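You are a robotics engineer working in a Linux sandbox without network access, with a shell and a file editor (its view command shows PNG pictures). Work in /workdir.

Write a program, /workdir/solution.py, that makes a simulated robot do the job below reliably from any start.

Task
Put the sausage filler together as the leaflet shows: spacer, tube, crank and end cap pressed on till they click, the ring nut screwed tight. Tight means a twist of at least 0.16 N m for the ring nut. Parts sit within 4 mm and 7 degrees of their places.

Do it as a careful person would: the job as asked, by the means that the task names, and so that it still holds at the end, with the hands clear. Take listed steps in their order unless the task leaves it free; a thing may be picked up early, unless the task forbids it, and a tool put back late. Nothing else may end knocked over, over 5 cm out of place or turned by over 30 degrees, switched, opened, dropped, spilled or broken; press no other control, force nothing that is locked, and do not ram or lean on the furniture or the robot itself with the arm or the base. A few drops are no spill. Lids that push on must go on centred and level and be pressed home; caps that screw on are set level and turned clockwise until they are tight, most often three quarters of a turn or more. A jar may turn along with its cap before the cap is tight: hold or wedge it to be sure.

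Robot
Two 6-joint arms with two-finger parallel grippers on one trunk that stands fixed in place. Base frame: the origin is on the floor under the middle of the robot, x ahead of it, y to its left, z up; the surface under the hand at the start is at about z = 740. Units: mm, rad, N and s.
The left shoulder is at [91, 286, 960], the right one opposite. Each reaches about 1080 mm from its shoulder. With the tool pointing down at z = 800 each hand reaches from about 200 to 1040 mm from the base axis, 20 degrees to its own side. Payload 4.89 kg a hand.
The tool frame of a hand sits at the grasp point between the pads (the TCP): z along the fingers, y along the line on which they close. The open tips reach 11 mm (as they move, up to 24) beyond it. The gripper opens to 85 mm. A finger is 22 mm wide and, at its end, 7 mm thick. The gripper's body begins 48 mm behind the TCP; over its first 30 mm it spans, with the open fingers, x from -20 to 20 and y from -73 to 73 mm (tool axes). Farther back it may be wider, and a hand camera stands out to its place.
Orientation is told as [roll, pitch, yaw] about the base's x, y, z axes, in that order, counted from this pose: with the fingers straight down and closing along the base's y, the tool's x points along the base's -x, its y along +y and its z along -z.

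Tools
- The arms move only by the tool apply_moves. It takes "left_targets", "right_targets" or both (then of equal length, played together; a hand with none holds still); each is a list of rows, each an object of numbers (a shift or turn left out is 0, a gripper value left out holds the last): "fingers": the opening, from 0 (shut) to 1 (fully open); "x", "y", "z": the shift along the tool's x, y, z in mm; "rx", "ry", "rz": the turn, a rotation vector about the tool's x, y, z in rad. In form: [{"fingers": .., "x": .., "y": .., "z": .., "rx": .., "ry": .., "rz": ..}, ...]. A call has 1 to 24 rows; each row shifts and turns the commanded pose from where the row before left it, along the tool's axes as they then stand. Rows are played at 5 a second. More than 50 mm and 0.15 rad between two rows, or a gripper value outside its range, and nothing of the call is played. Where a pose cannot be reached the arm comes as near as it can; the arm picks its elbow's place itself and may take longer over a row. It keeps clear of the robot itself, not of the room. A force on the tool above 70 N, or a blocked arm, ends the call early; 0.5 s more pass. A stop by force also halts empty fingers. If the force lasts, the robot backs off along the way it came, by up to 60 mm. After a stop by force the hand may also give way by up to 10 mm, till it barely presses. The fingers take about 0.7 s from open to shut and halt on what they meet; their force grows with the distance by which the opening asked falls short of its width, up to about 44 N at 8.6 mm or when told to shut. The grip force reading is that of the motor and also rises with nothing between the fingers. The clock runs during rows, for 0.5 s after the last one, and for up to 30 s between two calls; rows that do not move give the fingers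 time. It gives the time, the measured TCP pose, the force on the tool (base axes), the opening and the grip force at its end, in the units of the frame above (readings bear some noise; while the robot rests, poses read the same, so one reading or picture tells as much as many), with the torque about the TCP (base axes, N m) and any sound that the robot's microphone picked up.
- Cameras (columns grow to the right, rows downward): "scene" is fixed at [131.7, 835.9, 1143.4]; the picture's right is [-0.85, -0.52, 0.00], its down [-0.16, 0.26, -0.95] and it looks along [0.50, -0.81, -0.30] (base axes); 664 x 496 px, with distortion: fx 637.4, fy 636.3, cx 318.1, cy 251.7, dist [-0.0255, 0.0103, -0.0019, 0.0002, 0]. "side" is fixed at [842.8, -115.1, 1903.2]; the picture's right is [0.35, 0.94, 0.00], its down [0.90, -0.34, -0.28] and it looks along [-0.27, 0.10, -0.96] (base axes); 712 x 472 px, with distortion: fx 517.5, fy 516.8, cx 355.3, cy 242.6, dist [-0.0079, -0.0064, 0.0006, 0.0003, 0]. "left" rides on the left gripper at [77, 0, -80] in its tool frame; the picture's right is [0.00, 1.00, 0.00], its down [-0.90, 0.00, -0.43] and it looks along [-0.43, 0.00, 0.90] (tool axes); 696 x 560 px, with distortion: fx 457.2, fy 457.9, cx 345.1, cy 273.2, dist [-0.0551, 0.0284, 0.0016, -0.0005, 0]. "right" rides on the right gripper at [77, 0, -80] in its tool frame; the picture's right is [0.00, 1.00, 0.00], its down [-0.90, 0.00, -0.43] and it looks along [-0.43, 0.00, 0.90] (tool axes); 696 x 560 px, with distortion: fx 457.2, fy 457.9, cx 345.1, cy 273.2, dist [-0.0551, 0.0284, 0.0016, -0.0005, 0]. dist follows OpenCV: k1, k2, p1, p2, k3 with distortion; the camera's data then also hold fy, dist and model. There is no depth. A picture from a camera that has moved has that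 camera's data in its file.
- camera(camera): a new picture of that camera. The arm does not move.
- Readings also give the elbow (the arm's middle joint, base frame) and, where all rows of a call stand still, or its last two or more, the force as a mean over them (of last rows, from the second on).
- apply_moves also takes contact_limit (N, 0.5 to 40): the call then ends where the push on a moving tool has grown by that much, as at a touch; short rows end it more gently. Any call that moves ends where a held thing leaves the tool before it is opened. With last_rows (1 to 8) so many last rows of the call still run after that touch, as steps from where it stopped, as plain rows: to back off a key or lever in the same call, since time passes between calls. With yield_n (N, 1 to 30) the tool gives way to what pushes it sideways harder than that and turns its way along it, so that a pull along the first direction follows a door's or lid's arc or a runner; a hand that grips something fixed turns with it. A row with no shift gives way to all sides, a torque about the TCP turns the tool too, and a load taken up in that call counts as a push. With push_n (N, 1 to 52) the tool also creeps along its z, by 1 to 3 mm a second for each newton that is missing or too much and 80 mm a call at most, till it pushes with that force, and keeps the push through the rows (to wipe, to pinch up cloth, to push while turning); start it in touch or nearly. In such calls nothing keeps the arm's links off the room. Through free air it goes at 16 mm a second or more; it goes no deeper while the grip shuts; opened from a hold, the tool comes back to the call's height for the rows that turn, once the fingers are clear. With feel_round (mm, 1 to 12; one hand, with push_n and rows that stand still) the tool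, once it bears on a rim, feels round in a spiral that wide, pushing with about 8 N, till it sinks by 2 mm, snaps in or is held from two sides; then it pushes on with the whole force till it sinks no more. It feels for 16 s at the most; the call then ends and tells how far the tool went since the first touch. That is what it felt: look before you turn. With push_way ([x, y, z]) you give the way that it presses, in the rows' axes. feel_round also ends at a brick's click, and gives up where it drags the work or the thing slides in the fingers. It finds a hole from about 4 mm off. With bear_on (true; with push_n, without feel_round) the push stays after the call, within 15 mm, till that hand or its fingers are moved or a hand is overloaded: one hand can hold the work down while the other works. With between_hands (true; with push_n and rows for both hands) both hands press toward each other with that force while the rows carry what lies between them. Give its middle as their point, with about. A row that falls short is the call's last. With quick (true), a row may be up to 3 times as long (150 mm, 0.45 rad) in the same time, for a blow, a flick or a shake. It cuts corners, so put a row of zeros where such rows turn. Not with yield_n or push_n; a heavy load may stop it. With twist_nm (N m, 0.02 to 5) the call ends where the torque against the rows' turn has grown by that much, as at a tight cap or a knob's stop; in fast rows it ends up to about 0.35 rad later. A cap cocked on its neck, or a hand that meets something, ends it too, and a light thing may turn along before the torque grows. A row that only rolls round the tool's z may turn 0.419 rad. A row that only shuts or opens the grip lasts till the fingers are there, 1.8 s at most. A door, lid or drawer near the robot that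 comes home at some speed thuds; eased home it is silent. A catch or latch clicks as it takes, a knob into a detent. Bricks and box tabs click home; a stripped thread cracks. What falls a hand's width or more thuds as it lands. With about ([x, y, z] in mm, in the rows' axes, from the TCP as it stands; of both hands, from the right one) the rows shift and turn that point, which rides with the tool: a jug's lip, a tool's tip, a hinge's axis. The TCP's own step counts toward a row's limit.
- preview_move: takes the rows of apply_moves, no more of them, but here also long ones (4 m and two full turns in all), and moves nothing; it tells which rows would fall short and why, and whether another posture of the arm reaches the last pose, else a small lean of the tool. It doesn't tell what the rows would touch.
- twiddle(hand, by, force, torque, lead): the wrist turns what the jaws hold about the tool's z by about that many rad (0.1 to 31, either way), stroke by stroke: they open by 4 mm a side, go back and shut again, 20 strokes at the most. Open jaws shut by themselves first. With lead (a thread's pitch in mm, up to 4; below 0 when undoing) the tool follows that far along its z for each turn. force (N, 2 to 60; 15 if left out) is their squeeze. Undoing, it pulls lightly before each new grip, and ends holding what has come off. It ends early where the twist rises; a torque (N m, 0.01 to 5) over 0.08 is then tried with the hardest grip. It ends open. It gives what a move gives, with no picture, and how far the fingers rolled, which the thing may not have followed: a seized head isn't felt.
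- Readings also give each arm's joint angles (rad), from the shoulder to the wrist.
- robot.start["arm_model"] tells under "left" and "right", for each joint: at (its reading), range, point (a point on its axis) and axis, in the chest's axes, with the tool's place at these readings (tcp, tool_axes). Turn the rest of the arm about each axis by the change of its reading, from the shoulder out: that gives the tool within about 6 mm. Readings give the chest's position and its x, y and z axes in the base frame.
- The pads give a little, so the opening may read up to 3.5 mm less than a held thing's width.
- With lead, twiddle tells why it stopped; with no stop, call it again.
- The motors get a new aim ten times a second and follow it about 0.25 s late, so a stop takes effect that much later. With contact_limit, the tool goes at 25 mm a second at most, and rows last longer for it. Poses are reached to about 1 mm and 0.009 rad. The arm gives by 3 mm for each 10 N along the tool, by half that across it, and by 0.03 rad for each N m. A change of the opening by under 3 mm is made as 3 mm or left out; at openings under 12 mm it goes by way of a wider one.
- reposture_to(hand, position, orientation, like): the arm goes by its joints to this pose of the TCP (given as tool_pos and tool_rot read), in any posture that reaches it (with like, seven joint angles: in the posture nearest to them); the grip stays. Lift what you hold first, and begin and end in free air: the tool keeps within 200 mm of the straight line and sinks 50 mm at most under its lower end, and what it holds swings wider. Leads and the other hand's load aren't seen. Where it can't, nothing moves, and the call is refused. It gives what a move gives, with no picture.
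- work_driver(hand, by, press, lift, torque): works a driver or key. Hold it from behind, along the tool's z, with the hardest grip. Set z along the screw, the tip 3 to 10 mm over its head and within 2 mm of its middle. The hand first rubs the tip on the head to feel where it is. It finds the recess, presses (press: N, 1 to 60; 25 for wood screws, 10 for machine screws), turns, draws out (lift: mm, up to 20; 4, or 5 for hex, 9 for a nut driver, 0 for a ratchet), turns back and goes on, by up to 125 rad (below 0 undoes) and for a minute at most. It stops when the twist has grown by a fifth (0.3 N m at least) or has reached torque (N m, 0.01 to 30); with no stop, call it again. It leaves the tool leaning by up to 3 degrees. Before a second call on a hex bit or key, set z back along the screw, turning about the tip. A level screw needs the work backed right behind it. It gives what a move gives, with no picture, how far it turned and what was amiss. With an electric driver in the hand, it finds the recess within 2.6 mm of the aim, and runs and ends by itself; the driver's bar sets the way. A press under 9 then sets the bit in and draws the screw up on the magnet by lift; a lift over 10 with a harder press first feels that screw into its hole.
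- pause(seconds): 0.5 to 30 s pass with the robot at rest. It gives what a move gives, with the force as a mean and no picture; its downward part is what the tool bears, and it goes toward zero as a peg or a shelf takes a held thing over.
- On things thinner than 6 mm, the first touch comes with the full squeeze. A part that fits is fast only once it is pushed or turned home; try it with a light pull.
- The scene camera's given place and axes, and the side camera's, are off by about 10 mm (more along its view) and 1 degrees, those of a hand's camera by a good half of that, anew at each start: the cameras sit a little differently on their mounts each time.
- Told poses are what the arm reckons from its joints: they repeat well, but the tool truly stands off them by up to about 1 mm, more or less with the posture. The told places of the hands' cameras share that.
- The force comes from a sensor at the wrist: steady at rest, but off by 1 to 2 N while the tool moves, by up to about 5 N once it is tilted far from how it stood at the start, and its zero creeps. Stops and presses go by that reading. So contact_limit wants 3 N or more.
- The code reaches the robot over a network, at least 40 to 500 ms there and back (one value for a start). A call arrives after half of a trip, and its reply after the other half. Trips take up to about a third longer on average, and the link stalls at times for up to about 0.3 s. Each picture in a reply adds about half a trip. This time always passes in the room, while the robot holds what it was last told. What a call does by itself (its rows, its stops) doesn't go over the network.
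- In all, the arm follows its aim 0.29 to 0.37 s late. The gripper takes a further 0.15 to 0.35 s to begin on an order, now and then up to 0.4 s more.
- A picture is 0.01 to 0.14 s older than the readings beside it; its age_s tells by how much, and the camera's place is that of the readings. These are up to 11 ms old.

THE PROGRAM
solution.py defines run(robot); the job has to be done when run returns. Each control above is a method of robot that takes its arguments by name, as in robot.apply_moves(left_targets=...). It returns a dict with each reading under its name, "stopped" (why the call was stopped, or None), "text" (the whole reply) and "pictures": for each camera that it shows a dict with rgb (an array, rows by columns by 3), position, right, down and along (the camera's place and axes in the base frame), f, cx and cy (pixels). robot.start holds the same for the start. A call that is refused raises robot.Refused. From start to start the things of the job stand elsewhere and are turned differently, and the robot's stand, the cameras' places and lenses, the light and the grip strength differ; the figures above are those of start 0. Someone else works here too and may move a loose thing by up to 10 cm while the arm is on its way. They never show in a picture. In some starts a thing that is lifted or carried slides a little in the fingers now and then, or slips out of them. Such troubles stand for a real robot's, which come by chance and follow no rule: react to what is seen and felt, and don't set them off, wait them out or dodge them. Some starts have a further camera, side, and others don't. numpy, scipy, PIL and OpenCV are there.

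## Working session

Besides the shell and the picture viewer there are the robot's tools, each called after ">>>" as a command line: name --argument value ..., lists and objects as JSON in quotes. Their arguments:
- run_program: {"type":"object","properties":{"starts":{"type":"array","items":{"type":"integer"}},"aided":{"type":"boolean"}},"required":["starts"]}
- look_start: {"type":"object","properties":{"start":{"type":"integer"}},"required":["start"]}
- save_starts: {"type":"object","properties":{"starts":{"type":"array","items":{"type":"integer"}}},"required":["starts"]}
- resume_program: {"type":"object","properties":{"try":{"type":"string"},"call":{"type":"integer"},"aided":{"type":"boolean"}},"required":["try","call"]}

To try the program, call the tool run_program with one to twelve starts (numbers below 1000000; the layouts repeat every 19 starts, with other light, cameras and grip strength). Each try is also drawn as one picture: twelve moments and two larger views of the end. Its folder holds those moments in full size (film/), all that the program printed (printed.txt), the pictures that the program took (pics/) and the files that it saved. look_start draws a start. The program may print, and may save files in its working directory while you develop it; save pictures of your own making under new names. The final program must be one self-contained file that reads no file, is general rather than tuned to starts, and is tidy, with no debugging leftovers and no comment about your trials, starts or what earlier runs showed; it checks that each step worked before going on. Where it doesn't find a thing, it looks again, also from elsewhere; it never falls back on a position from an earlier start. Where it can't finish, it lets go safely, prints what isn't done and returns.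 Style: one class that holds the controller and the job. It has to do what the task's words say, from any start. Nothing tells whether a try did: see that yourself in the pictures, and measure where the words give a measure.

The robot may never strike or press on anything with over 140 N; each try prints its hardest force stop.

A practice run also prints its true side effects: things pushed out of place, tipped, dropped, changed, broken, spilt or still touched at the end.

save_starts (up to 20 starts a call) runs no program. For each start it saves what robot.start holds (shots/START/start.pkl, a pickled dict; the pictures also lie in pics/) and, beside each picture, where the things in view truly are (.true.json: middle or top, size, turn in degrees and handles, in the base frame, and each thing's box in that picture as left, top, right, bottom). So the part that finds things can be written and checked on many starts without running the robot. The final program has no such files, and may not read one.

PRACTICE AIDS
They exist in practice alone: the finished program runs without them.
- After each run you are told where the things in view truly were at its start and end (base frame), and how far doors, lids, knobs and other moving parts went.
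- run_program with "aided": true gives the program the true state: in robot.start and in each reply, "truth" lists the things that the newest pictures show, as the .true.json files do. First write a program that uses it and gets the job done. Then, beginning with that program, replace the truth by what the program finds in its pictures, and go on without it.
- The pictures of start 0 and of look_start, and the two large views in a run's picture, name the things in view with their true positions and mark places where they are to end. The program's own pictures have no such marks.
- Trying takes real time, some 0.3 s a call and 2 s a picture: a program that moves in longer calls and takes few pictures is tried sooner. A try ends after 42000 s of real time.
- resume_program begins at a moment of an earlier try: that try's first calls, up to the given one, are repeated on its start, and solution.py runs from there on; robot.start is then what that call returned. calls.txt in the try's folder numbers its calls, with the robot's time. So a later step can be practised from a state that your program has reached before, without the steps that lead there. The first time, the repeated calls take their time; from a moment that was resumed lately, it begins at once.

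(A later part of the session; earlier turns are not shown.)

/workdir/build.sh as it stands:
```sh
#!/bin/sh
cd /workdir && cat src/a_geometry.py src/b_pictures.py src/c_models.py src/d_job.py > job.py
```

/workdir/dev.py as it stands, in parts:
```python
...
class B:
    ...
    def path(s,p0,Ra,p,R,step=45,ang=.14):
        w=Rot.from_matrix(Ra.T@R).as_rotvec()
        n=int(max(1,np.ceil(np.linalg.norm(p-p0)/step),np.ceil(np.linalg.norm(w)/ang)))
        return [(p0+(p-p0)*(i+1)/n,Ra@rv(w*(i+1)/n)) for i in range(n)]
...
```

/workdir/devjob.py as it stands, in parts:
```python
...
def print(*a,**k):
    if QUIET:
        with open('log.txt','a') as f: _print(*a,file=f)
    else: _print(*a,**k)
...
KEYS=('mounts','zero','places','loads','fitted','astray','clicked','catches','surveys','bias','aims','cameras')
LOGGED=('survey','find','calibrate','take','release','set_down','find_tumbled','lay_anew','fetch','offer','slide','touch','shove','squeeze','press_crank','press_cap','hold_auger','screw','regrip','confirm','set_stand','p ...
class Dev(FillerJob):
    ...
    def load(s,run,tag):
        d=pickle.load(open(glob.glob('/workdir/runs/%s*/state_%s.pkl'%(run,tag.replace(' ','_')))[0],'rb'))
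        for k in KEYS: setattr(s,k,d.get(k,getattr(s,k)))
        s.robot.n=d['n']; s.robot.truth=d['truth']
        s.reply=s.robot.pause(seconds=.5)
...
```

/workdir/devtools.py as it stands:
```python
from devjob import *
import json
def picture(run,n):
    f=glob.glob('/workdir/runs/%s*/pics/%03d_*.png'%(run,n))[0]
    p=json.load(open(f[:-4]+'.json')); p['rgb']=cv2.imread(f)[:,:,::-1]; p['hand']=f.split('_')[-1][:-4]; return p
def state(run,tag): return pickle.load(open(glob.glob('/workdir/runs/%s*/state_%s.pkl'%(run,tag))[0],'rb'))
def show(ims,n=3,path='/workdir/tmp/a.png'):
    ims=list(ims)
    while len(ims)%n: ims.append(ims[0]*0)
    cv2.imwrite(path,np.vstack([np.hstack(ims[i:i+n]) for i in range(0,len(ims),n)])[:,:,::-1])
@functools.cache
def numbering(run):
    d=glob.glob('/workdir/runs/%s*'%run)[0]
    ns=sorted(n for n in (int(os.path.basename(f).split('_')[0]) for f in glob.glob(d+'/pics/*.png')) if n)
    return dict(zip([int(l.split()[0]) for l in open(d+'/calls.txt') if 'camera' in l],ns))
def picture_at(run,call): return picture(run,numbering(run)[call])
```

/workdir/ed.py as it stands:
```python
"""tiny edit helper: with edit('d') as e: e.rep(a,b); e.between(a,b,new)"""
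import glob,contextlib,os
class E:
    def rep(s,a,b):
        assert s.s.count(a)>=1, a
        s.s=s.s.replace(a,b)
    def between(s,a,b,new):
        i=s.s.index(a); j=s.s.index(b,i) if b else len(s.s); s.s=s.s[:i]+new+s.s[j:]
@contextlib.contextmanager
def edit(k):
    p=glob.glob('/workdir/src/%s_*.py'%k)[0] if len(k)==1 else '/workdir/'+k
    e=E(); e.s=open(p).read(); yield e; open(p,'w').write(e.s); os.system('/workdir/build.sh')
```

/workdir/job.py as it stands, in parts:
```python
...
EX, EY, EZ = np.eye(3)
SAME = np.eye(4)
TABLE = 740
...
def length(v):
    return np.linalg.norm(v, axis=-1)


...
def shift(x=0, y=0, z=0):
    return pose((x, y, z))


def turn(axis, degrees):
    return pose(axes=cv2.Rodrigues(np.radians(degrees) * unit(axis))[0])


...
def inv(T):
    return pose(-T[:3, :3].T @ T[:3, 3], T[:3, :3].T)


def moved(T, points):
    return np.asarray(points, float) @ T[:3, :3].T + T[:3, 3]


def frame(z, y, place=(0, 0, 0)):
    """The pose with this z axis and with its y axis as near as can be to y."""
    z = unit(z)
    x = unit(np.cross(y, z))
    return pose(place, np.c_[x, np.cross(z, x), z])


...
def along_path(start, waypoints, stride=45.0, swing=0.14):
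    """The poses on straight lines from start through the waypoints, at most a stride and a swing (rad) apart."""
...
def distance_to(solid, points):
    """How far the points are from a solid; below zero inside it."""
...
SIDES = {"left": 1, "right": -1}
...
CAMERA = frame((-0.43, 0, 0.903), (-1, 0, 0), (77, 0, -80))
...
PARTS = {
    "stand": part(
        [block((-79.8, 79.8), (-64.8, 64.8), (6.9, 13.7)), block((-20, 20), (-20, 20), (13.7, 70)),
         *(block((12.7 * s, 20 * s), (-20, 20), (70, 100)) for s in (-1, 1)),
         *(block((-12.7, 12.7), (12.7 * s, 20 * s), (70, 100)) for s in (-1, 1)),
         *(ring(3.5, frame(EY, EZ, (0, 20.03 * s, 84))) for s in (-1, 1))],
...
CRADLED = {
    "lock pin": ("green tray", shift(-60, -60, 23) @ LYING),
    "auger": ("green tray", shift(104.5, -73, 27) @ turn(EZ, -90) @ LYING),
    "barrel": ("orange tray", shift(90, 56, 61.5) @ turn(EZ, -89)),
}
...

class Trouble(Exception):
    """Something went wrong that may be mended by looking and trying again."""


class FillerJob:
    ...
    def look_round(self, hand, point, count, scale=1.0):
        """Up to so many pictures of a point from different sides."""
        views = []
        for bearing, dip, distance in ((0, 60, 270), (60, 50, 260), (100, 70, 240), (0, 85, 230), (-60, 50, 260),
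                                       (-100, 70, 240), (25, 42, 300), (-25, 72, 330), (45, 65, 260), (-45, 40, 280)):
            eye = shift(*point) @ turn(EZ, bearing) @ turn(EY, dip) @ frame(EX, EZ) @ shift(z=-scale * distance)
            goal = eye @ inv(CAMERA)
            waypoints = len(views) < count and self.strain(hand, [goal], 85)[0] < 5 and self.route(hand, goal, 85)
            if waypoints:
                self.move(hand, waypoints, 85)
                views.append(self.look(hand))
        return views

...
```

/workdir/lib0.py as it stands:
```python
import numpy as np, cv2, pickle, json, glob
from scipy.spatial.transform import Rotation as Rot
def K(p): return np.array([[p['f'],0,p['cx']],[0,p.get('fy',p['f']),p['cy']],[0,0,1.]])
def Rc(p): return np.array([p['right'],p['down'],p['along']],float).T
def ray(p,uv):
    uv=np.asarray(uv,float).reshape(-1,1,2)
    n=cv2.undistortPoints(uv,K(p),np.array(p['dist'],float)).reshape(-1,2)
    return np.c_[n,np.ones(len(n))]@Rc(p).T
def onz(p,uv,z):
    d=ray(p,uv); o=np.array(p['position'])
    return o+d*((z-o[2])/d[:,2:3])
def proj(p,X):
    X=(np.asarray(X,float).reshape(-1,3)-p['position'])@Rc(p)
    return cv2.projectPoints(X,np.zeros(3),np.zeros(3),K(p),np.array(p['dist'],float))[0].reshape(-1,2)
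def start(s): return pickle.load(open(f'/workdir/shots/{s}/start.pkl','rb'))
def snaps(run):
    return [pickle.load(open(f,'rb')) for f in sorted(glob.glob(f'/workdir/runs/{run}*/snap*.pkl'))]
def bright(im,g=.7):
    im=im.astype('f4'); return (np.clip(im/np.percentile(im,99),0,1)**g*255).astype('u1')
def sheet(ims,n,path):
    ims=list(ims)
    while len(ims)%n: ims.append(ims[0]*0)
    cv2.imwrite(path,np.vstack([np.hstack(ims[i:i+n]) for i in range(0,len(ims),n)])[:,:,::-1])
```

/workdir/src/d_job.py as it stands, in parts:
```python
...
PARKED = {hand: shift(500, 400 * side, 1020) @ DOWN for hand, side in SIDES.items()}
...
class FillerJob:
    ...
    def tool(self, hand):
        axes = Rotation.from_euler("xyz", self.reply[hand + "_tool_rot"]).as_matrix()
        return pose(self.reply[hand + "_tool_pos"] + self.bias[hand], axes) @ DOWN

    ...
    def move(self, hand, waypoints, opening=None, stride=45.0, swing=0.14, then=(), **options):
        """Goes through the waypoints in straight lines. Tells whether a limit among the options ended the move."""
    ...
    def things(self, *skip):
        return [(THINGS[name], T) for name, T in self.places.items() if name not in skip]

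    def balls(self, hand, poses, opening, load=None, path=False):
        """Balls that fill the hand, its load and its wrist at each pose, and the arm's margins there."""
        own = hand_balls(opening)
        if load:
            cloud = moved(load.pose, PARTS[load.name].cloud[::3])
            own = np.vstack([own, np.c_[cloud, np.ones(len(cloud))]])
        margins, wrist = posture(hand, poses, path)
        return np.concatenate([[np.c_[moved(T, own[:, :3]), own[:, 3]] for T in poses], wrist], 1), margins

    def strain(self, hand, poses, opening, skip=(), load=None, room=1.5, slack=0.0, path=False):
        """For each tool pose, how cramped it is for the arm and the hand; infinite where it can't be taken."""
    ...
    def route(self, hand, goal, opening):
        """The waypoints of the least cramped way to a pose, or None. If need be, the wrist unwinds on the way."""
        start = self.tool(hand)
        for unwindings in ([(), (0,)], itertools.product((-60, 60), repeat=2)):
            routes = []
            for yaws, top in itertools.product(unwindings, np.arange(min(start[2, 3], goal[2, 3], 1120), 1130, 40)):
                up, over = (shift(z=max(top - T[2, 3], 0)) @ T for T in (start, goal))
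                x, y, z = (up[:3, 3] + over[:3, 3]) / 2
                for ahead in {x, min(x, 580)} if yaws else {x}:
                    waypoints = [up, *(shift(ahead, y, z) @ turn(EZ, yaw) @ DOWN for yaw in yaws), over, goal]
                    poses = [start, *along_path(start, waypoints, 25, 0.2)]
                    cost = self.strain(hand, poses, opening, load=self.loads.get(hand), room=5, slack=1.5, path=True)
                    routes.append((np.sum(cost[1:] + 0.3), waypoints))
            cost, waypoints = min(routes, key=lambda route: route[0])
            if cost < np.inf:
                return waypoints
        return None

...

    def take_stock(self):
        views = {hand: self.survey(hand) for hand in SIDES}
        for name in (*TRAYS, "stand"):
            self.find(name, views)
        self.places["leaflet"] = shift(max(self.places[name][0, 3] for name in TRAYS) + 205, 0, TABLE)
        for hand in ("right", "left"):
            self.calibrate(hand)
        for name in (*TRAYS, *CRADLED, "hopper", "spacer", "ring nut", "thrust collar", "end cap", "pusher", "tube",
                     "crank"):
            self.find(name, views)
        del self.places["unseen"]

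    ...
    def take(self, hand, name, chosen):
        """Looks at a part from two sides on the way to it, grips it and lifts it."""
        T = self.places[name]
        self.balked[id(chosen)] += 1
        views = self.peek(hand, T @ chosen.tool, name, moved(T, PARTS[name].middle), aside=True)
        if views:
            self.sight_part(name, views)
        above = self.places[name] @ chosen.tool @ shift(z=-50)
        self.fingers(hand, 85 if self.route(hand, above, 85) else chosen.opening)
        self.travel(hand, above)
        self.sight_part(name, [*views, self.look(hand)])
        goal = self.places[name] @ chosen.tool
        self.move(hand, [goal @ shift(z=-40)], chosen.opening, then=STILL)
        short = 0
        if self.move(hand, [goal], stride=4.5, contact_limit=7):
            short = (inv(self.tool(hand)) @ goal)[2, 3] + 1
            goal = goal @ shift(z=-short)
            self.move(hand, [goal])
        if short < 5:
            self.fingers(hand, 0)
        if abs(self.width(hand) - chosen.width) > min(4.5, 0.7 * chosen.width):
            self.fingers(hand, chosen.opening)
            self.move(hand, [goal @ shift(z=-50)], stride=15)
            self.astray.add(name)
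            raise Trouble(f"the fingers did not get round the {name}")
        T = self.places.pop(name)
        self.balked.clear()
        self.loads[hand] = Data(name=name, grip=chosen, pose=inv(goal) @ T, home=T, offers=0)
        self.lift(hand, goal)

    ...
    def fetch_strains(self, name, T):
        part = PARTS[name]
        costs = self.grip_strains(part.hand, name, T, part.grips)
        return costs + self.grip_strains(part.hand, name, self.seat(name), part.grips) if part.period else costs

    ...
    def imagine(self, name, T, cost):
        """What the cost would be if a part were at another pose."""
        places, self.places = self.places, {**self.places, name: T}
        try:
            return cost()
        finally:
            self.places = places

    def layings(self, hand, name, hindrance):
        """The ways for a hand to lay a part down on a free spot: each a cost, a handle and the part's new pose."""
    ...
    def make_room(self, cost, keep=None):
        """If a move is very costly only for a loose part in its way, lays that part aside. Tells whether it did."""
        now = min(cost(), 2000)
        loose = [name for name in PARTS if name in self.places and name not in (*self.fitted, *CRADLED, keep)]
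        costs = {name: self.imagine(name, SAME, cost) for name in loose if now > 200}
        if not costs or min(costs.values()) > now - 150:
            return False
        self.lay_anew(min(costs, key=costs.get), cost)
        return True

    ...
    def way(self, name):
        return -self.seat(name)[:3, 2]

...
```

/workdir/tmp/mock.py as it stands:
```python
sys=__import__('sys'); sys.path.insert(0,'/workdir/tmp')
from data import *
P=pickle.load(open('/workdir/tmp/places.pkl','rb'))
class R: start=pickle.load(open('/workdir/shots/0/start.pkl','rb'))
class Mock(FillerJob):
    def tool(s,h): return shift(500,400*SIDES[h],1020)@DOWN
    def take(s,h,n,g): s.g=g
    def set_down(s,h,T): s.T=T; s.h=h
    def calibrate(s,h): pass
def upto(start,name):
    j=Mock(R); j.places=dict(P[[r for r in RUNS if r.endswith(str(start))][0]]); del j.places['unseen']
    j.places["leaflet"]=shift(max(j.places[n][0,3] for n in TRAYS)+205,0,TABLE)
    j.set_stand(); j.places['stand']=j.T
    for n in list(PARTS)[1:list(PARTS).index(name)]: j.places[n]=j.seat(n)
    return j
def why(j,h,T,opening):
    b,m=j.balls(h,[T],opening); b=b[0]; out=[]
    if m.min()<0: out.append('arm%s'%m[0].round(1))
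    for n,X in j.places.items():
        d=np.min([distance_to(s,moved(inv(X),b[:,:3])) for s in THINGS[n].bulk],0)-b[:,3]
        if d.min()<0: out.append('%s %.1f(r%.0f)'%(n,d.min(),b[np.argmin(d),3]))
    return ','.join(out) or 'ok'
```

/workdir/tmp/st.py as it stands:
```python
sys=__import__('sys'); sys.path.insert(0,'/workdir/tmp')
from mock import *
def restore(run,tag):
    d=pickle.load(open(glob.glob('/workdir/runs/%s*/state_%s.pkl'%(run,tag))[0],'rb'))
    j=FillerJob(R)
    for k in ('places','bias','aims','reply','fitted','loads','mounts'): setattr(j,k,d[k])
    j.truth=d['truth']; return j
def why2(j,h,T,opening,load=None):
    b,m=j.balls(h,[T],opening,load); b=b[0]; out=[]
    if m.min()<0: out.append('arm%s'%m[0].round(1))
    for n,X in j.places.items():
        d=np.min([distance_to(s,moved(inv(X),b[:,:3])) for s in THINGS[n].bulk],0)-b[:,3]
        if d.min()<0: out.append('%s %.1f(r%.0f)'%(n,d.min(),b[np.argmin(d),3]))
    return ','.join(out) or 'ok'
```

View /workdir/tmp/a.png

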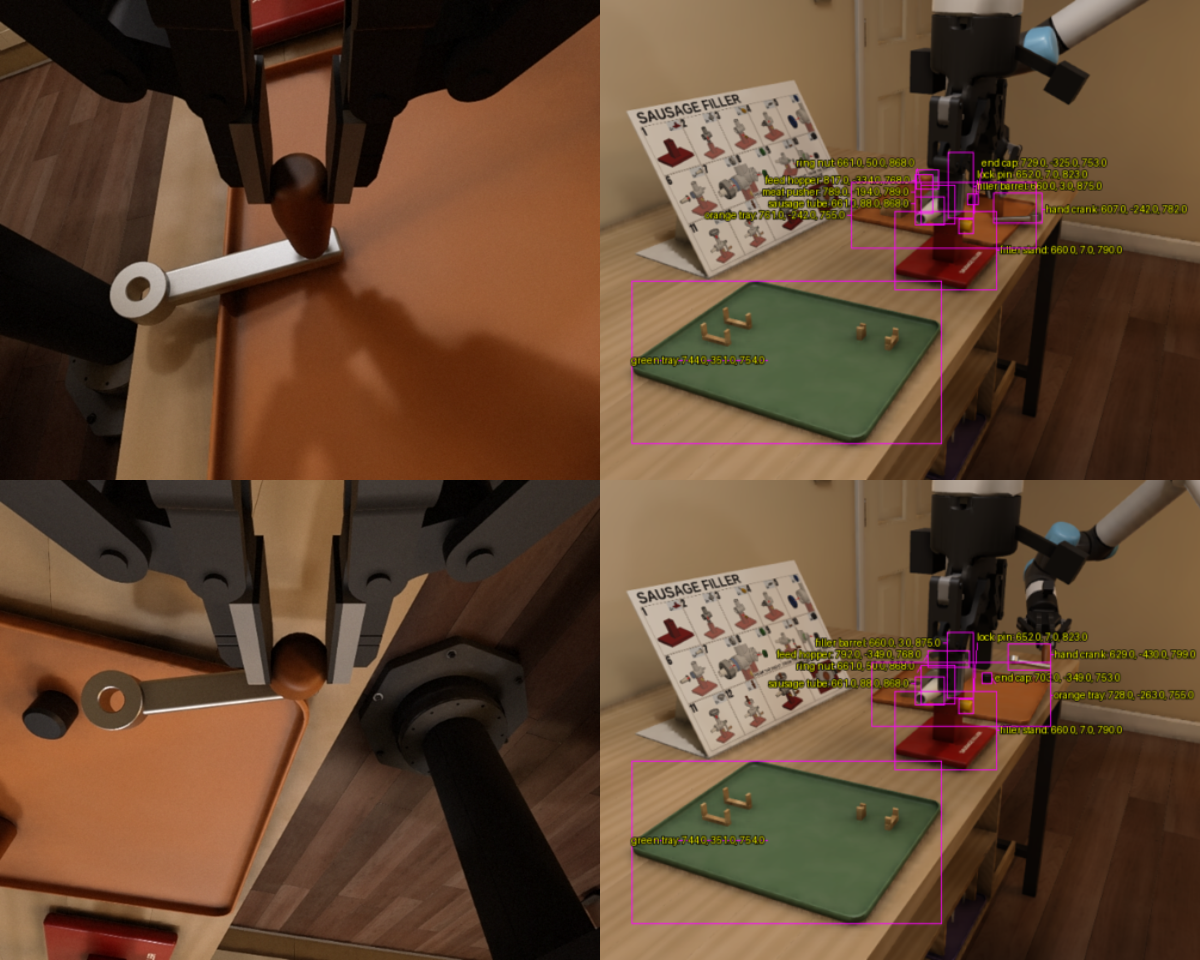

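```bash
cd /workdir && cat > tmp/e4.py <<'E'
from ed import *
with edit('d') as e:
    e.rep('''        """The waypoints of the least cramped way to a pose, or None. If need be, the wrist unwinds on the way."""
        start = self.tool(hand)
''','''        """The waypoints of the least cramped way to a pose, or None. If need be, the wrist unwinds on the way."""
        start, load = self.tool(hand), self.loads.get(hand)
        room = max(5, PARTS[load.name].lift / 4) if load else 5    # a load may sag in the fingers
''')
    e.rep('''load=self.loads.get(hand), room=5, slack=1.5, path=True)''','''load=load, room=room, slack=1.5, path=True)''')
E
./py tmp/e4.py
cat > tmp/t2.py <<'E'
sys=__import__('sys'); sys.path.insert(0,'/workdir/tmp')
from st import *
import devjob; job.fit=devjob._fit
names=list(PARTS); tags=['take_stock','set_stand']+[n.replace(' ','_') for n in names[1:]]
def gaps(j,hand,poses,load):
    out=[]
    for P in poses:
        c=moved(P@load.pose,PARTS[load.name].cloud)
        out.append(min(distance_to(s,moved(inv(T),c)).min() for th,T in j.things() for s in th.bulk))
    return np.array(out)
seen=set()
for d in sorted(glob.glob('/workdir/runs/0[56]*_start*')):
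    run=os.path.basename(d); lay=int(run.split('start')[1])%19
    if int(run[:3]) not in (59,60,67) or lay in seen: continue
    seen.add(lay); line=[]
    for name,tag in list(zip(names,tags))[1:]:
        if not os.path.exists(d+'/state_%s.pkl'%tag): continue
        j=restore(run,tag)
        if name not in j.places or j.loads: continue
        tools=dict(PARKED); j.tool=lambda h: tools[h]
        part=PARTS[name]; T=j.places[name]; hand=part.hand
        c=j.fetch_strains(name,T)
        if c.min()<np.inf:
            g=part.grips[np.argmin(c)]; dest=None
        else:
            cost,g,dest=min(j.layings(hand,name,lambda:0),key=lambda w:w[0],default=(np.inf,0,0))
            if cost==np.inf: continue
        goal=T@g.tool; del j.places[name]
        load=j.loads[hand]=Data(name=name,grip=g,pose=inv(goal)@T)
        tools[hand]=shift(z=part.lift)@goal
        if dest is None: continue
        end=shift(z=35)@dest@inv(load.pose); res=[]
        for lift in (1,part.lift):
            keep=part.lift; part.lift=lift; w=j.route(hand,end,g.width); part.lift=keep
            if w is None: res.append('none'); continue
            ps=along_path(tools[hand],w,25,.2); G=gaps(j,hand,ps,load); res.append('min %.0f top %.0f n %d'%(G.min(),max(p[2,3] for p in ps),len(ps)))
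        print(run,lay,name,res,flush=True)
E
./py tmp/t2.py
```

```text
059_start86 10 crank ['min 26 top 821 n 7', 'min 34 top 847 n 9']
059_start87 11 crank ['min 29 top 821 n 10', 'min 29 top 851 n 12']
059_start88 12 crank ['min 15 top 858 n 26', 'min 35 top 898 n 30']
059_start89 13 crank ['min 24 top 821 n 10', 'min 35 top 851 n 12']
059_start91 15 crank ['min 20 top 857 n 20', 'min 35 top 897 n 23']
059_start92 16 crank ['min 14 top 822 n 11', 'min 35 top 859 n 13']
060_start100 5 crank ['min 13 top 854 n 21', 'min 35 top 894 n 24']
060_start93 17 crank ['min 27 top 858 n 26', 'min 27 top 858 n 26']
060_start94 18 crank ['min 28 top 822 n 24', 'min 34 top 854 n 26']
060_start95 0 crank ['min 21 top 858 n 19', 'min 21 top 898 n 23']
060_start96 1 crank ['min 32 top 822 n 17', 'min 35 top 859 n 19']
060_start97 2 crank ['min 9 top 818 n 27', 'min 35 top 858 n 29']
060_start98 3 crank ['min 8 top 857 n 17', 'min 15 top 897 n 20']
067_start104 9 crank ['min 4 top 858 n 26', 'min 35 top 898 n 30']
```

```bash
cd /workdir; cat > tmp/t1.py <<'E'
from devtools import *
run=sys.argv[1]; a,b=map(int,sys.argv[2:4])
for call,n in numbering(run).items():
    if a<=call<=b:
        p=picture(run,n); print(call,n,p['hand'][0],np.round(p['position']),np.round(p['along'],2))
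E
./py tmp/t1.py 069_start119 140 270
```

```text
141 171 l [553. 244. 908.] [ 0.28 -0.51 -0.81]
144 175 l [456. 135. 857.] [ 0.82  0.09 -0.56]
150 181 l [612. 164. 917.] [ 0.23 -0.87 -0.43]
152 183 l [480.  33. 930.] [ 0.83 -0.28 -0.49]
165 198 l [694. 208. 917.] [ 0.56  0.07 -0.83]
168 201 l [760. 317. 910.] [ 0.2  -0.41 -0.89]
175 208 l [ 403.  500. 1140.] [ 0.43  0.   -0.9 ]
177 210 l [ 653.  499. 1140.] [ 0.43  0.   -0.9 ]
179 213 l [ 533.  361. 1140.] [ 0.43 -0.   -0.9 ]
181 215 l [ 653.  220. 1140.] [ 0.43 -0.   -0.9 ]
183 217 l [ 403.  220. 1140.] [ 0.43 -0.   -0.9 ]
185 219 l [681. 221. 966.] [ 0.5   0.   -0.87]
187 222 l [725.  99. 937.] [ 0.32  0.56 -0.77]
189 224 l [807. 152. 960.] [-0.06  0.34 -0.94]
191 226 l [778. 221. 961.] [ 0.09  0.   -1.  ]
193 228 l [737. 185. 934.] [ 0.32  0.2  -0.93]
196 231 l [736. 314. 904.] [ 0.35 -0.39 -0.85]
203 239 l [ 452.  401. 1149.] [ 0.43 -0.   -0.9 ]
205 241 l [ 702.  401. 1149.] [ 0.43 -0.   -0.9 ]
207 243 l [ 582.  260. 1149.] [ 0.43 -0.   -0.9 ]
209 245 l [ 702.  120. 1150.] [ 0.43  0.   -0.9 ]
211 247 l [ 453.  120. 1150.] [ 0.43 -0.   -0.9 ]
213 250 l [681. 221. 966.] [ 0.5  -0.   -0.87]
215 252 l [725.  98. 936.] [ 0.32  0.56 -0.77]
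217 254 l [808. 152. 959.] [-0.06  0.34 -0.94]
219 256 l [779. 220. 961.] [ 0.09  0.   -1.  ]
221 258 l [723. 211. 931.] [ 0.4   0.06 -0.91]
224 261 l [786. 320. 912.] [ 0.04 -0.43 -0.9 ]
230 268 l [692. 148. 977.] [-0.18 -0.77 -0.62]
232 270 l [ 531.  104. 1018.] [ 0.59 -0.43 -0.69]
248 287 l [719. 230. 906.] [-0.08  0.52 -0.85]
251 291 l [698. 364. 920.] [ 0.05 -0.31 -0.95]
258 298 l [ 720.  150. 1031.] [-0.27 -0.61 -0.74]
260 300 l [605. 224. 907.] [ 0.25 -0.95 -0.18]
```

```bash
cd /workdir && cat > tmp/pics.py <<'E'
from devtools import *
run=sys.argv[1]; ims=[]
for n in map(int,sys.argv[2:]):
    im=cv2.resize(bright(picture(run,n)['rgb'].astype(np.float32))[::-1,::-1],(464,373)); cv2.putText(im,str(n),(5,20),0,.7,(255,255,0),2); ims.append(im)
show(ims,3)
E
./py tmp/pics.py 069_start119 198 201 226 228 231 261; sed -n 163,229p runs/069_start119/calls.txt | awk '{printf "%s:%s%s ", $1,$2,substr($4,1,1)}'
```

```text
163:395.9a 164:401.6a 165:402.0c 166:403.6a 167:406.2a 168:406.4c 169:408.6a 170:411.2a 171:412.4a 172:413.6a 173:415.6a 174:419.6a 175:419.9c 176:422.7a 177:423.1c 178:425.6a 179:425.9c 180:428.5a 181:428.8c 182:431.6a 183:431.9c 184:442.3a 185:442.6c 186:445.9a 187:446.2c 188:449.0a 189:449.3c 190:454.3a 191:454.5c 192:463.5a 193:463.8c 194:465.4a 195:468.0a 196:468.4c 197:470.4a 198:472.9a 199:474.1a 200:475.3a 201:477.0a 202:481.5a 203:481.8c 204:484.6a 205:484.8c 206:487.4a 207:487.8c 208:490.3a 209:490.6c 210:493.4a 211:493.6c 212:503.0a 213:503.3c 214:506.6a 215:506.9c 216:509.7a 217:510.0c 218:514.9a 219:515.2c 220:524.0a 221:524.3c 222:526.0a 223:528.6a 224:528.9c 225:531.0a 226:533.7a 227:536.2a 228:538.0a 229:541.0a 
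```

View /workdir/tmp/a.png

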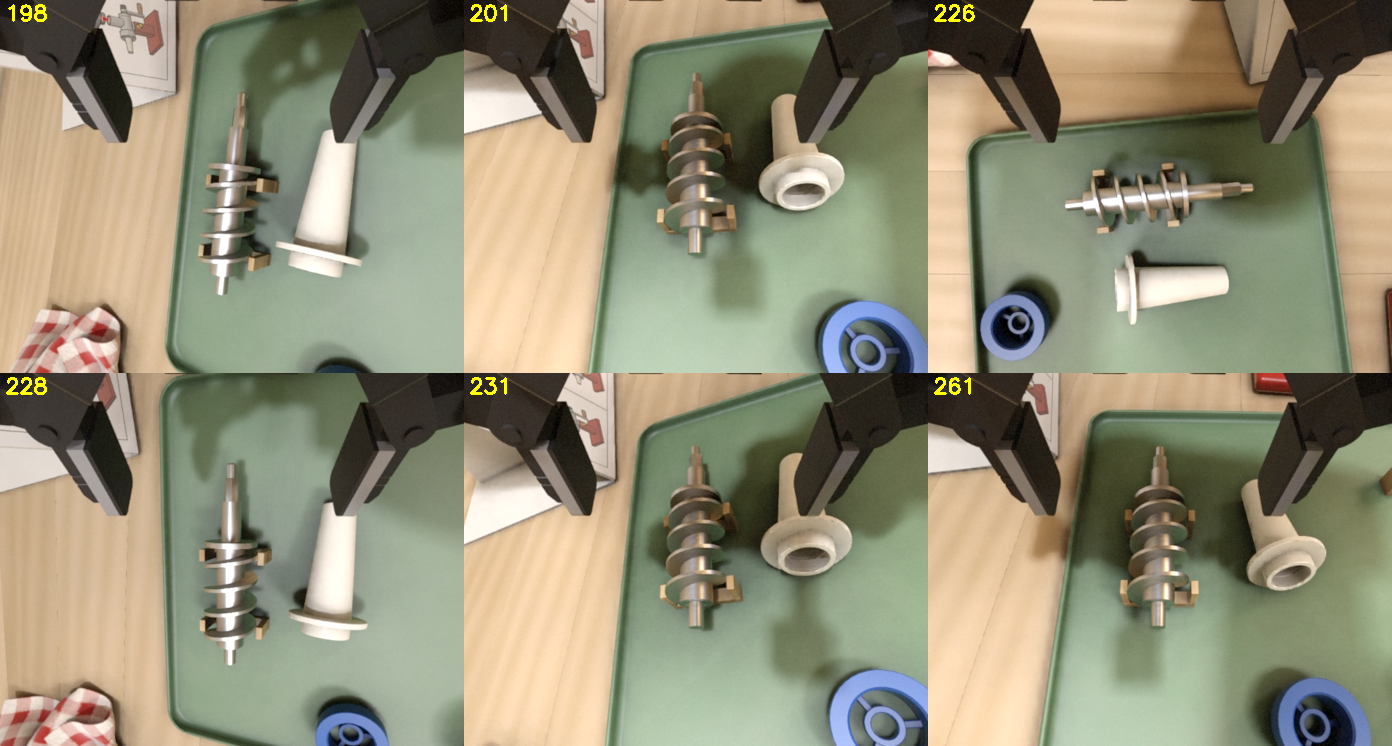

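```bash
cd /workdir && cat > tmp/e5.py <<'E'
from ed import *
with edit('d') as e:
    e.rep('''            self.move(hand, [goal @ shift(z=-50)], stride=15)
            self.astray.add(name)
''','''            self.move(hand, [goal @ shift(z=-50)], stride=15)
            self.astray.update([name], (other for other in self.loose() if short and length(
                moved(self.places[other], PARTS[other].middle) - goal[:3, 3]) < 110))
''')
    e.rep('''        loose = [name for name in PARTS if name in self.places and name not in (*self.fitted, *CRADLED, keep)]
        costs = {name: self.imagine(name, SAME, cost) for name in loose if now > 200}
''','''        costs = {name: self.imagine(name, SAME, cost) for name in self.loose() if name != keep and now > 200}
''')
    e.rep('''    def balls(self''','''    def loose(self):
        """The parts that lie about, outside the cradles."""
        return [name for name in PARTS if name in self.places and name not in (*self.fitted, *CRADLED)]

    def balls(self''')
E
./py tmp/e5.py; ./py tmp/t1.py 069_start121 20 112 | awk '{printf "%s | ", $0} NR%2==0{print ""}'
```

```text
20 24 r [ 693. -170. 1169.] [ 0.43  0.   -0.9 ] | 22 27 r [ 443. -170. 1170.] [ 0.43 -0.   -0.9 ] | 
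24 30 r [779. -68. 989.] [ 0.32  0.55 -0.77] | 26 32 r [661. -18. 991.] [ 0.67  0.32 -0.67] | 
29 36 l [ 402.  500. 1140.] [ 0.43 -0.   -0.9 ] | 31 38 l [ 653.  500. 1139.] [ 0.43 -0.   -0.9 ] | 
33 41 l [ 532.  361. 1140.] [ 0.43  0.   -0.9 ] | 35 43 l [ 653.  220. 1140.] [ 0.43  0.   -0.9 ] | 
37 46 l [ 403.  221. 1140.] [ 0.43  0.   -0.9 ] | 39 48 l [ 404.  500. 1140.] [ 0.43 -0.   -0.9 ] | 
41 51 l [ 653.  500. 1140.] [ 0.43  0.   -0.9 ] | 43 53 l [ 534.  360. 1141.] [ 0.43  0.   -0.9 ] | 
45 56 l [ 652.  220. 1141.] [ 0.43  0.   -0.9 ] | 47 58 l [ 402.  221. 1141.] [ 0.43  0.   -0.9 ] | 
50 62 r [ 453. -500. 1151.] [ 0.43  0.   -0.9 ] | 52 64 r [ 703. -500. 1150.] [ 0.43  0.   -0.9 ] | 
54 67 r [ 583. -360. 1150.] [ 0.43 -0.   -0.9 ] | 56 69 r [ 702. -220. 1149.] [ 0.43 -0.   -0.9 ] | 
58 72 r [ 452. -220. 1150.] [ 0.43 -0.   -0.9 ] | 60 75 r [ 722.   79. 1024.] [ 0.5  -0.   -0.87] | 
62 77 r [773. -66. 989.] [ 0.32  0.56 -0.76] | 64 80 r [655. -15. 991.] [ 0.68  0.31 -0.67] | 
67 84 l [ 724.   64. 1024.] [ 0.5   0.   -0.86] | 69 87 l [775. -81. 989.] [ 0.32  0.56 -0.76] | 
71 89 l [ 874.  -16. 1016.] [-0.06  0.33 -0.94] | 73 92 l [775. 209. 990.] [ 0.32 -0.56 -0.77] | 
75 94 l [ 874.  144. 1016.] [-0.06 -0.33 -0.94] | 77 97 l [657. -30. 992.] [ 0.67  0.31 -0.67] | 
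79 100 l [746. 158. 894.] [ 0.63 -0.52 -0.58] | 82 103 l [793.  26. 952.] [ 0.37  0.22 -0.9 ] | 
94 118 l [ 597.   -0. 1023.] [ 0.51  0.   -0.86] | 96 120 l [ 648. -144.  989.] [ 0.33  0.56 -0.76] | 
98 122 l [ 747.  -81. 1015.] [-0.06  0.34 -0.94] | 100 125 l [649. 145. 989.] [ 0.32 -0.56 -0.76] | 
102 127 l [ 746.   80. 1016.] [-0.06 -0.33 -0.94] | 104 129 l [531. -94. 991.] [ 0.67  0.31 -0.67] | 
107 133 r [ 598.   -0. 1023.] [ 0.5  -0.   -0.87] | 109 135 r [ 650. -146.  989.] [ 0.32  0.56 -0.77] | 
111 137 r [ 747.  -81. 1016.] [-0.06  0.34 -0.94] | 
```

```bash
cd /workdir && cat > tmp/t2.py <<'E'
sys=__import__('sys'); sys.path.insert(0,'/workdir/tmp')
from st import *
V=[(0, 60, 270), (60, 50, 260), (100, 70, 240), (0, 85, 230), (-60, 50, 260),(-100, 70, 240), (25, 42, 300), (-25, 72, 330), (45, 65, 260), (-45, 40, 280),
   (0,45,310),(45,45,310),(-30,50,310),(15,52,290),(70,42,310),(-70,42,310),(30,55,250),(0,50,340)]
seen=set()
for d in sorted(glob.glob('/workdir/runs/0[56]*_start*')):
    run=os.path.basename(d); lay=int(run.split('start')[1])%19
    if int(run[:3]) not in (59,60,67) or lay in seen or not os.path.exists(d+'/state_take_stock.pkl'): continue
    seen.add(lay); j=restore(run,'take_stock'); j.places['unseen']=shift(z=TABLE); j.tool=lambda h: PARKED[h]
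    for n in list(PARTS)[1:]: del j.places[n]
    p=np.r_[j.places['stand'][:2,3],TABLE+50]; out=[]
    for hand in SIDES:
        s=''
        for i,(b,dip,dist) in enumerate(V):
            goal=shift(*p) @ turn(EZ, b) @ turn(EY, dip) @ frame(EX, EZ) @ shift(z=-dist) @ inv(CAMERA)
            c=j.strain(hand,[goal],85)[0]
            s+=('|' if i==10 else '')+('#' if c<5 and j.route(hand,goal,85) else 'r' if c<5 else 's' if c<np.inf else '.')
        out.append(s)
    print('%2d'%lay,p[:2].round(),*out)
E
./py tmp/t2.py | sort -k2
```

```text
13 [550. -40.] ##########|.####### ##########|.#######
 0 [590.  46.] ##########|######## ##########|########
 5 [604. -58.] ##########|######## ##########|########
 1 [646. 113.] ##########|######## ##########|#####.##
15 [651.  33.] ##########|######## ##########|########
12 [659. -22.] ##########|######## ##########|########
 4 [662.  -1.] ##########|######## ##########|########
16 [669. -19.] ##########|######## ##########|########
 8 [673. -72.] ##########|####.### ##########|########
11 [690.  88.] ##########|######## ###.######|#####.##
 9 [722.  42.] ##########|######## ###.######|#####.##
 3 [746.  72.] ##########|######## ###.######|#####.##
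10 [749. 111.] ##########|######## ###..##.##|#####.##
14 [766.   4.] ###.######|####.### ###.######|#####.##
 2 [793.  40.] ###.######|######## ###.###.##|#####.##
18 [801. -35.] ###.###.##|####.### ###.######|#####.##
17 [857.  14.] #...#.#..#|####.### ##....#.##|#####.##
```

```bash
cd /workdir && cat > tmp/e6.py <<'E'
from ed import *
with edit('d') as e:
    e.rep('''        for bearing, dip, distance in ((0, 60, 270), (60, 50, 260), (100, 70, 240), (0, 85, 230), (-60, 50, 260),
                                       (-100, 70, 240), (25, 42, 300), (-25, 72, 330), (45, 65, 260), (-45, 40, 280)):
''','''        for bearing, dip, distance in LOOKOUTS:
''')
    e.rep('''

class Trouble(''','''LOOKOUTS = ((0, 60, 270), (60, 50, 260), (100, 70, 240), (0, 85, 230), (-60, 50, 260), (-100, 70, 240), (25, 42, 300),
            (-25, 72, 330), (45, 65, 260), (-45, 40, 280), (-30, 50, 310), (70, 42, 310), (-70, 42, 310),
            (45, 45, 310), (0, 45, 310))    # a camera's bearing, dip and distance, the best first


class Trouble(''')
E
./py tmp/e6.py; awk 'length>120 {print FILENAME": "FNR}' job.py; sed -n '/^OTHER = /,/^class FillerJob/p' job.py; python -m pyflakes job.py 2>&1 | head; cp tmp/launch.py solution.py; cat solution.py
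```

```text
OTHER = {"left": "right", "right": "left"}
PARKED = {hand: shift(500, 400 * side, 1020) @ DOWN for hand, side in SIDES.items()}
STILL = [np.zeros(6)] * 3
SEEN = 0.45    # the share of a thing's edges that must show for it to count as seen
SURE = 0.6     # the share from which there is no need to search on
NUDGES = ((0, 0), (1.3, 0), (-1.3, 0), (0, 1.3), (0, -1.3), (1.8, 1.8), (-1.8, 1.8), (-1.8, -1.8), (1.8, -1.8))
LOOKOUTS = ((0, 60, 270), (60, 50, 260), (100, 70, 240), (0, 85, 230), (-60, 50, 260), (-100, 70, 240), (25, 42, 300),
            (-25, 72, 330), (45, 65, 260), (-45, 40, 280), (-30, 50, 310), (70, 42, 310), (-70, 42, 310),
            (45, 45, 310), (0, 45, 310))    # a camera's bearing, dip and distance, the best first


class Trouble(Exception):
    """Something went wrong that may be mended by looking and trying again."""


class FillerJob:
python3.13: No module named pyflakes
import sys; sys.path.insert(0,'/workdir')
from devjob import *
def run(robot): Dev(robot).run()
```

>>> run_program --starts '[116,121,119,123]' --aided true

```text
start 116: the program ran to its end; ended at 1081 s after 490 calls; force stops 0; side effects: none; picture: runs/072_start116/film.png
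truly, at the start (base frame, mm): filler stand middle [793.0, 40.0, 790.0], turned 9.0 degrees; filler barrel middle [852.0, -189.0, 807.0], turned -90.0 degrees; lock pin middle [654.0, 286.0, 763.0], turned -87.0 degrees; feed auger middle [849.0, 347.0, 767.0], turned 3.0 degrees; thrust collar middle [693.0, -424.0, 745.0], turned 66.0 degrees; feed hopper middle [817.0, -334.0, 768.0], turned 174.0 degrees; meat pusher middle [789.0, -194.0, 789.0], turned -85.0 degrees; star spacer middle [728.0, 393.0, 752.0], turned -157.0 degrees; sausage tube middle [614.0, 339.0, 761.0], turned 175.0 degrees; ring nut middle [716.0, 516.0, 755.0], turned 127.0 degrees; hand crank middle [709.0, -194.0, 756.0], turned 89.0 degrees; end cap middle [729.0, -325.0, 753.0], turned 19.0 degrees; orange tray middle [761.0, -242.0, 755.0], turned -92.0 degrees; green tray middle [744.0, 351.0, 754.0], turned -87.0 degrees
truly, at the end (base frame, mm): filler stand middle [660.0, 8.0, 790.0], turned -90.0 degrees; filler barrel middle [661.0, 4.0, 875.0], turned -88.0 degrees; lock pin middle [652.0, 8.0, 823.0], turned -91.0 degrees; feed auger middle [661.0, -11.0, 867.0], turned 0.0 degrees; thrust collar middle [661.0, -46.0, 866.0], turned 0.0 degrees; feed hopper middle [661.0, -1.0, 944.0], turned -153.0 degrees; meat pusher middle [661.0, 0.0, 943.0], turned -55.0 degrees; star spacer middle [661.0, 50.0, 868.0], turned 0.0 degrees; sausage tube middle [662.0, 88.0, 868.0], turned 179.0 degrees; ring nut middle [661.0, 51.0, 868.0], turned 0.0 degrees; hand crank middle [663.0, -82.0, 831.0], turned 0.0 degrees; end cap middle [661.0, -75.0, 867.0], turned 0.0 degrees; green tray middle [744.0, 351.0, 754.0], turned -87.0 degrees; orange tray middle [761.0, -242.0, 755.0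], turned -92.0 degrees
Trouble: the thrust collar is not where it was.
The filler is put together.

start 121: the program ran to its end; ended at 1140 s after 520 calls; force stops 0; side effects: none; picture: runs/072_start121/film.png
truly, at the start (base frame, mm): filler stand middle [859.0, 65.0, 790.0], turned 31.0 degrees; filler barrel middle [947.0, -199.0, 807.0], turned -89.0 degrees; lock pin middle [753.0, 314.0, 763.0], turned -94.0 degrees; feed auger middle [953.0, 352.0, 767.0], turned -4.0 degrees; thrust collar middle [728.0, -195.0, 749.0], turned 85.0 degrees; feed hopper middle [913.0, -432.0, 764.0], turned 116.0 degrees; meat pusher middle [904.0, -291.0, 789.0], turned 144.0 degrees; star spacer middle [934.0, 463.0, 752.0], turned 119.0 degrees; sausage tube middle [848.0, 373.0, 761.0], turned -52.0 degrees; ring nut middle [776.0, 469.0, 759.0], turned 65.0 degrees; hand crank middle [733.0, -326.0, 756.0], turned -102.0 degrees; end cap middle [900.0, -169.0, 753.0], turned 96.0 degrees; orange tray middle [857.0, -255.0, 755.0], turned -90.0 degrees
truly, at the end (base frame, mm): filler stand middle [733.0, 0.0, 790.0], turned -90.0 degrees; filler barrel middle [733.0, -5.0, 875.0], turned -89.0 degrees; lock pin middle [725.0, -1.0, 823.0], turned -89.0 degrees; feed auger middle [733.0, -20.0, 867.0], turned -1.0 degrees; thrust collar middle [733.0, -56.0, 866.0], turned 0.0 degrees; feed hopper middle [734.0, -9.0, 944.0], turned 145.0 degrees; meat pusher middle [733.0, -8.0, 943.0], turned 164.0 degrees; star spacer middle [734.0, 42.0, 868.0], turned 180.0 degrees; sausage tube middle [734.0, 80.0, 868.0], turned 180.0 degrees; ring nut middle [734.0, 42.0, 868.0], turned 180.0 degrees; hand crank middle [733.0, -91.0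, 831.0], turned -24.0 degrees; end cap middle [733.0, -84.0, 867.0], turned 0.0 degrees; green tray middle [849.0, 368.0, 754.0], turned -94.0 degrees
Trouble: the tube is not where it was.
Trouble: the thrust collar is not where it was.
The filler is put together.

start 119: the program ran to its end; ended at 1279 s after 556 calls; force stops 0; side effects: none; picture: runs/072_start119/film.png
truly, at the start (base frame, mm): filler stand middle [603.0, -58.0, 790.0], turned -178.0 degrees; filler barrel middle [774.0, -320.0, 807.0], turned -85.0 degrees; lock pin middle [604.0, 151.0, 763.0], turned -85.0 degrees; feed auger middle [795.0, 221.0, 767.0], turned 5.0 degrees; thrust collar middle [611.0, -344.0, 749.0], turned 163.0 degrees; feed hopper middle [579.0, -432.0, 768.0], turned 95.0 degrees; meat pusher middle [612.0, -581.0, 785.0], turned -100.0 degrees; star spacer middle [705.0, 324.0, 752.0], turned 69.0 degrees; sausage tube middle [704.0, 204.0, 761.0], turned -62.0 degrees; ring nut middle [610.0, 315.0, 759.0], turned -149.0 degrees; hand crank middle [774.0, -582.0, 752.0], turned 178.0 degrees; end cap middle [707.0, -314.0, 753.0], turned 42.0 degrees; green tray middle [691.0, 220.0, 754.0], turned -85.0 degrees; orange tray middle [689.0, -382.0, 755.0], turned -86.0 degrees
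truly, at the end (base frame, mm): filler stand middle [661.0, -29.0, 790.0], turned -90.0 degrees; filler barrel middle [662.0, -34.0, 875.0], turned -88.0 degrees; lock pin middle [654.0, -30.0, 823.0], turned -88.0 degrees; feed auger middle [662.0, -48.0, 867.0], turned 0.0 degrees; thrust collar middle [663.0, -84.0, 866.0], turned -180.0 degrees; feed hopper middle [662.0, -38.0, 944.0], turned -128.0 degrees; meat pusher middle [662.0, -39.0, 943.0], turned -55.0 degrees; star spacer middle [662.0, 13.0, 868.0], turned -180.0 degrees; sausage tube middle [661.0, 51.0, 868.0], turned -180.0 degrees; ring nut middle [662.0, 13.0, 868.0], turned 0.0 degrees; hand crank middle [663.0, -120.0, 831.0], turned 169.0 degrees; end cap middle [663.0, -113.0, 867.0], turned -180.0 degrees; orange tray middle [689.0, -382.0, 755.0], turned -86.0 degrees; green tray middle [690.0, 220.0, 754.0], turned -85.0 degrees
Trouble: the fingers did not get round the auger.
Trouble: the tube does not go on.
The filler is put together.

start 123: the program ran to its end; ended at 1054 s after 475 calls; force stops 0; side effects: none; picture: runs/072_start123/film.png
truly, at the start (base frame, mm): filler stand middle [722.0, 42.0, 790.0], turned 10.0 degrees; filler barrel middle [797.0, -249.0, 807.0], turned -89.0 degrees; lock pin middle [616.0, 238.0, 763.0], turned -90.0 degrees; feed auger middle [814.0, 288.0, 767.0], turned 0.0 degrees; thrust collar middle [718.0, -303.0, 749.0], turned 111.0 degrees; feed hopper middle [802.0, -373.0, 768.0], turned -90.0 degrees; meat pusher middle [691.0, -411.0, 789.0], turned 136.0 degrees; star spacer middle [733.0, 329.0, 752.0], turned 154.0 degrees; sausage tube middle [741.0, 482.0, 756.0], turned 63.0 degrees; ring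 nut middle [580.0, 349.0, 759.0], turned -170.0 degrees; hand crank middle [652.0, -315.0, 756.0], turned 30.0 degrees; end cap middle [772.0, -472.0, 749.0], turned -14.0 degrees; green tray middle [709.0, 297.0, 754.0], turned -90.0 degrees; orange tray middle [707.0, -305.0, 755.0], turned -90.0 degrees
truly, at the end (base frame, mm): filler stand middle [659.0, 0.0, 790.0], turned -91.0 degrees; filler barrel middle [659.0, -5.0, 875.0], turned -88.0 degrees; lock pin middle [651.0, -1.0, 823.0], turned -91.0 degrees; feed auger middle [659.0, -19.0, 867.0], turned 0.0 degrees; thrust collar middle [659.0, -55.0, 866.0], turned 0.0 degrees; feed hopper middle [659.0, -9.0, 944.0], turned -46.0 degrees; meat pusher middle [660.0, -9.0, 943.0], turned 161.0 degrees; star spacer middle [660.0, 42.0, 868.0], turned 179.0 degrees; sausage tube middle [660.0, 80.0, 868.0], turned 179.0 degrees; ring nut middle [660.0, 42.0, 868.0], turned -1.0 degrees; hand crank middle [662.0, -91.0, 831.0], turned 0.0 degrees; end cap middle [659.0, -84.0, 867.0], turned 179.0 degrees; green tray middle [709.0, 298.0, 754.0], turned -90.0 degrees; orange tray middle [707.0, -305.0, 755.0], turned -90.0 degrees
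The filler is put together.
```

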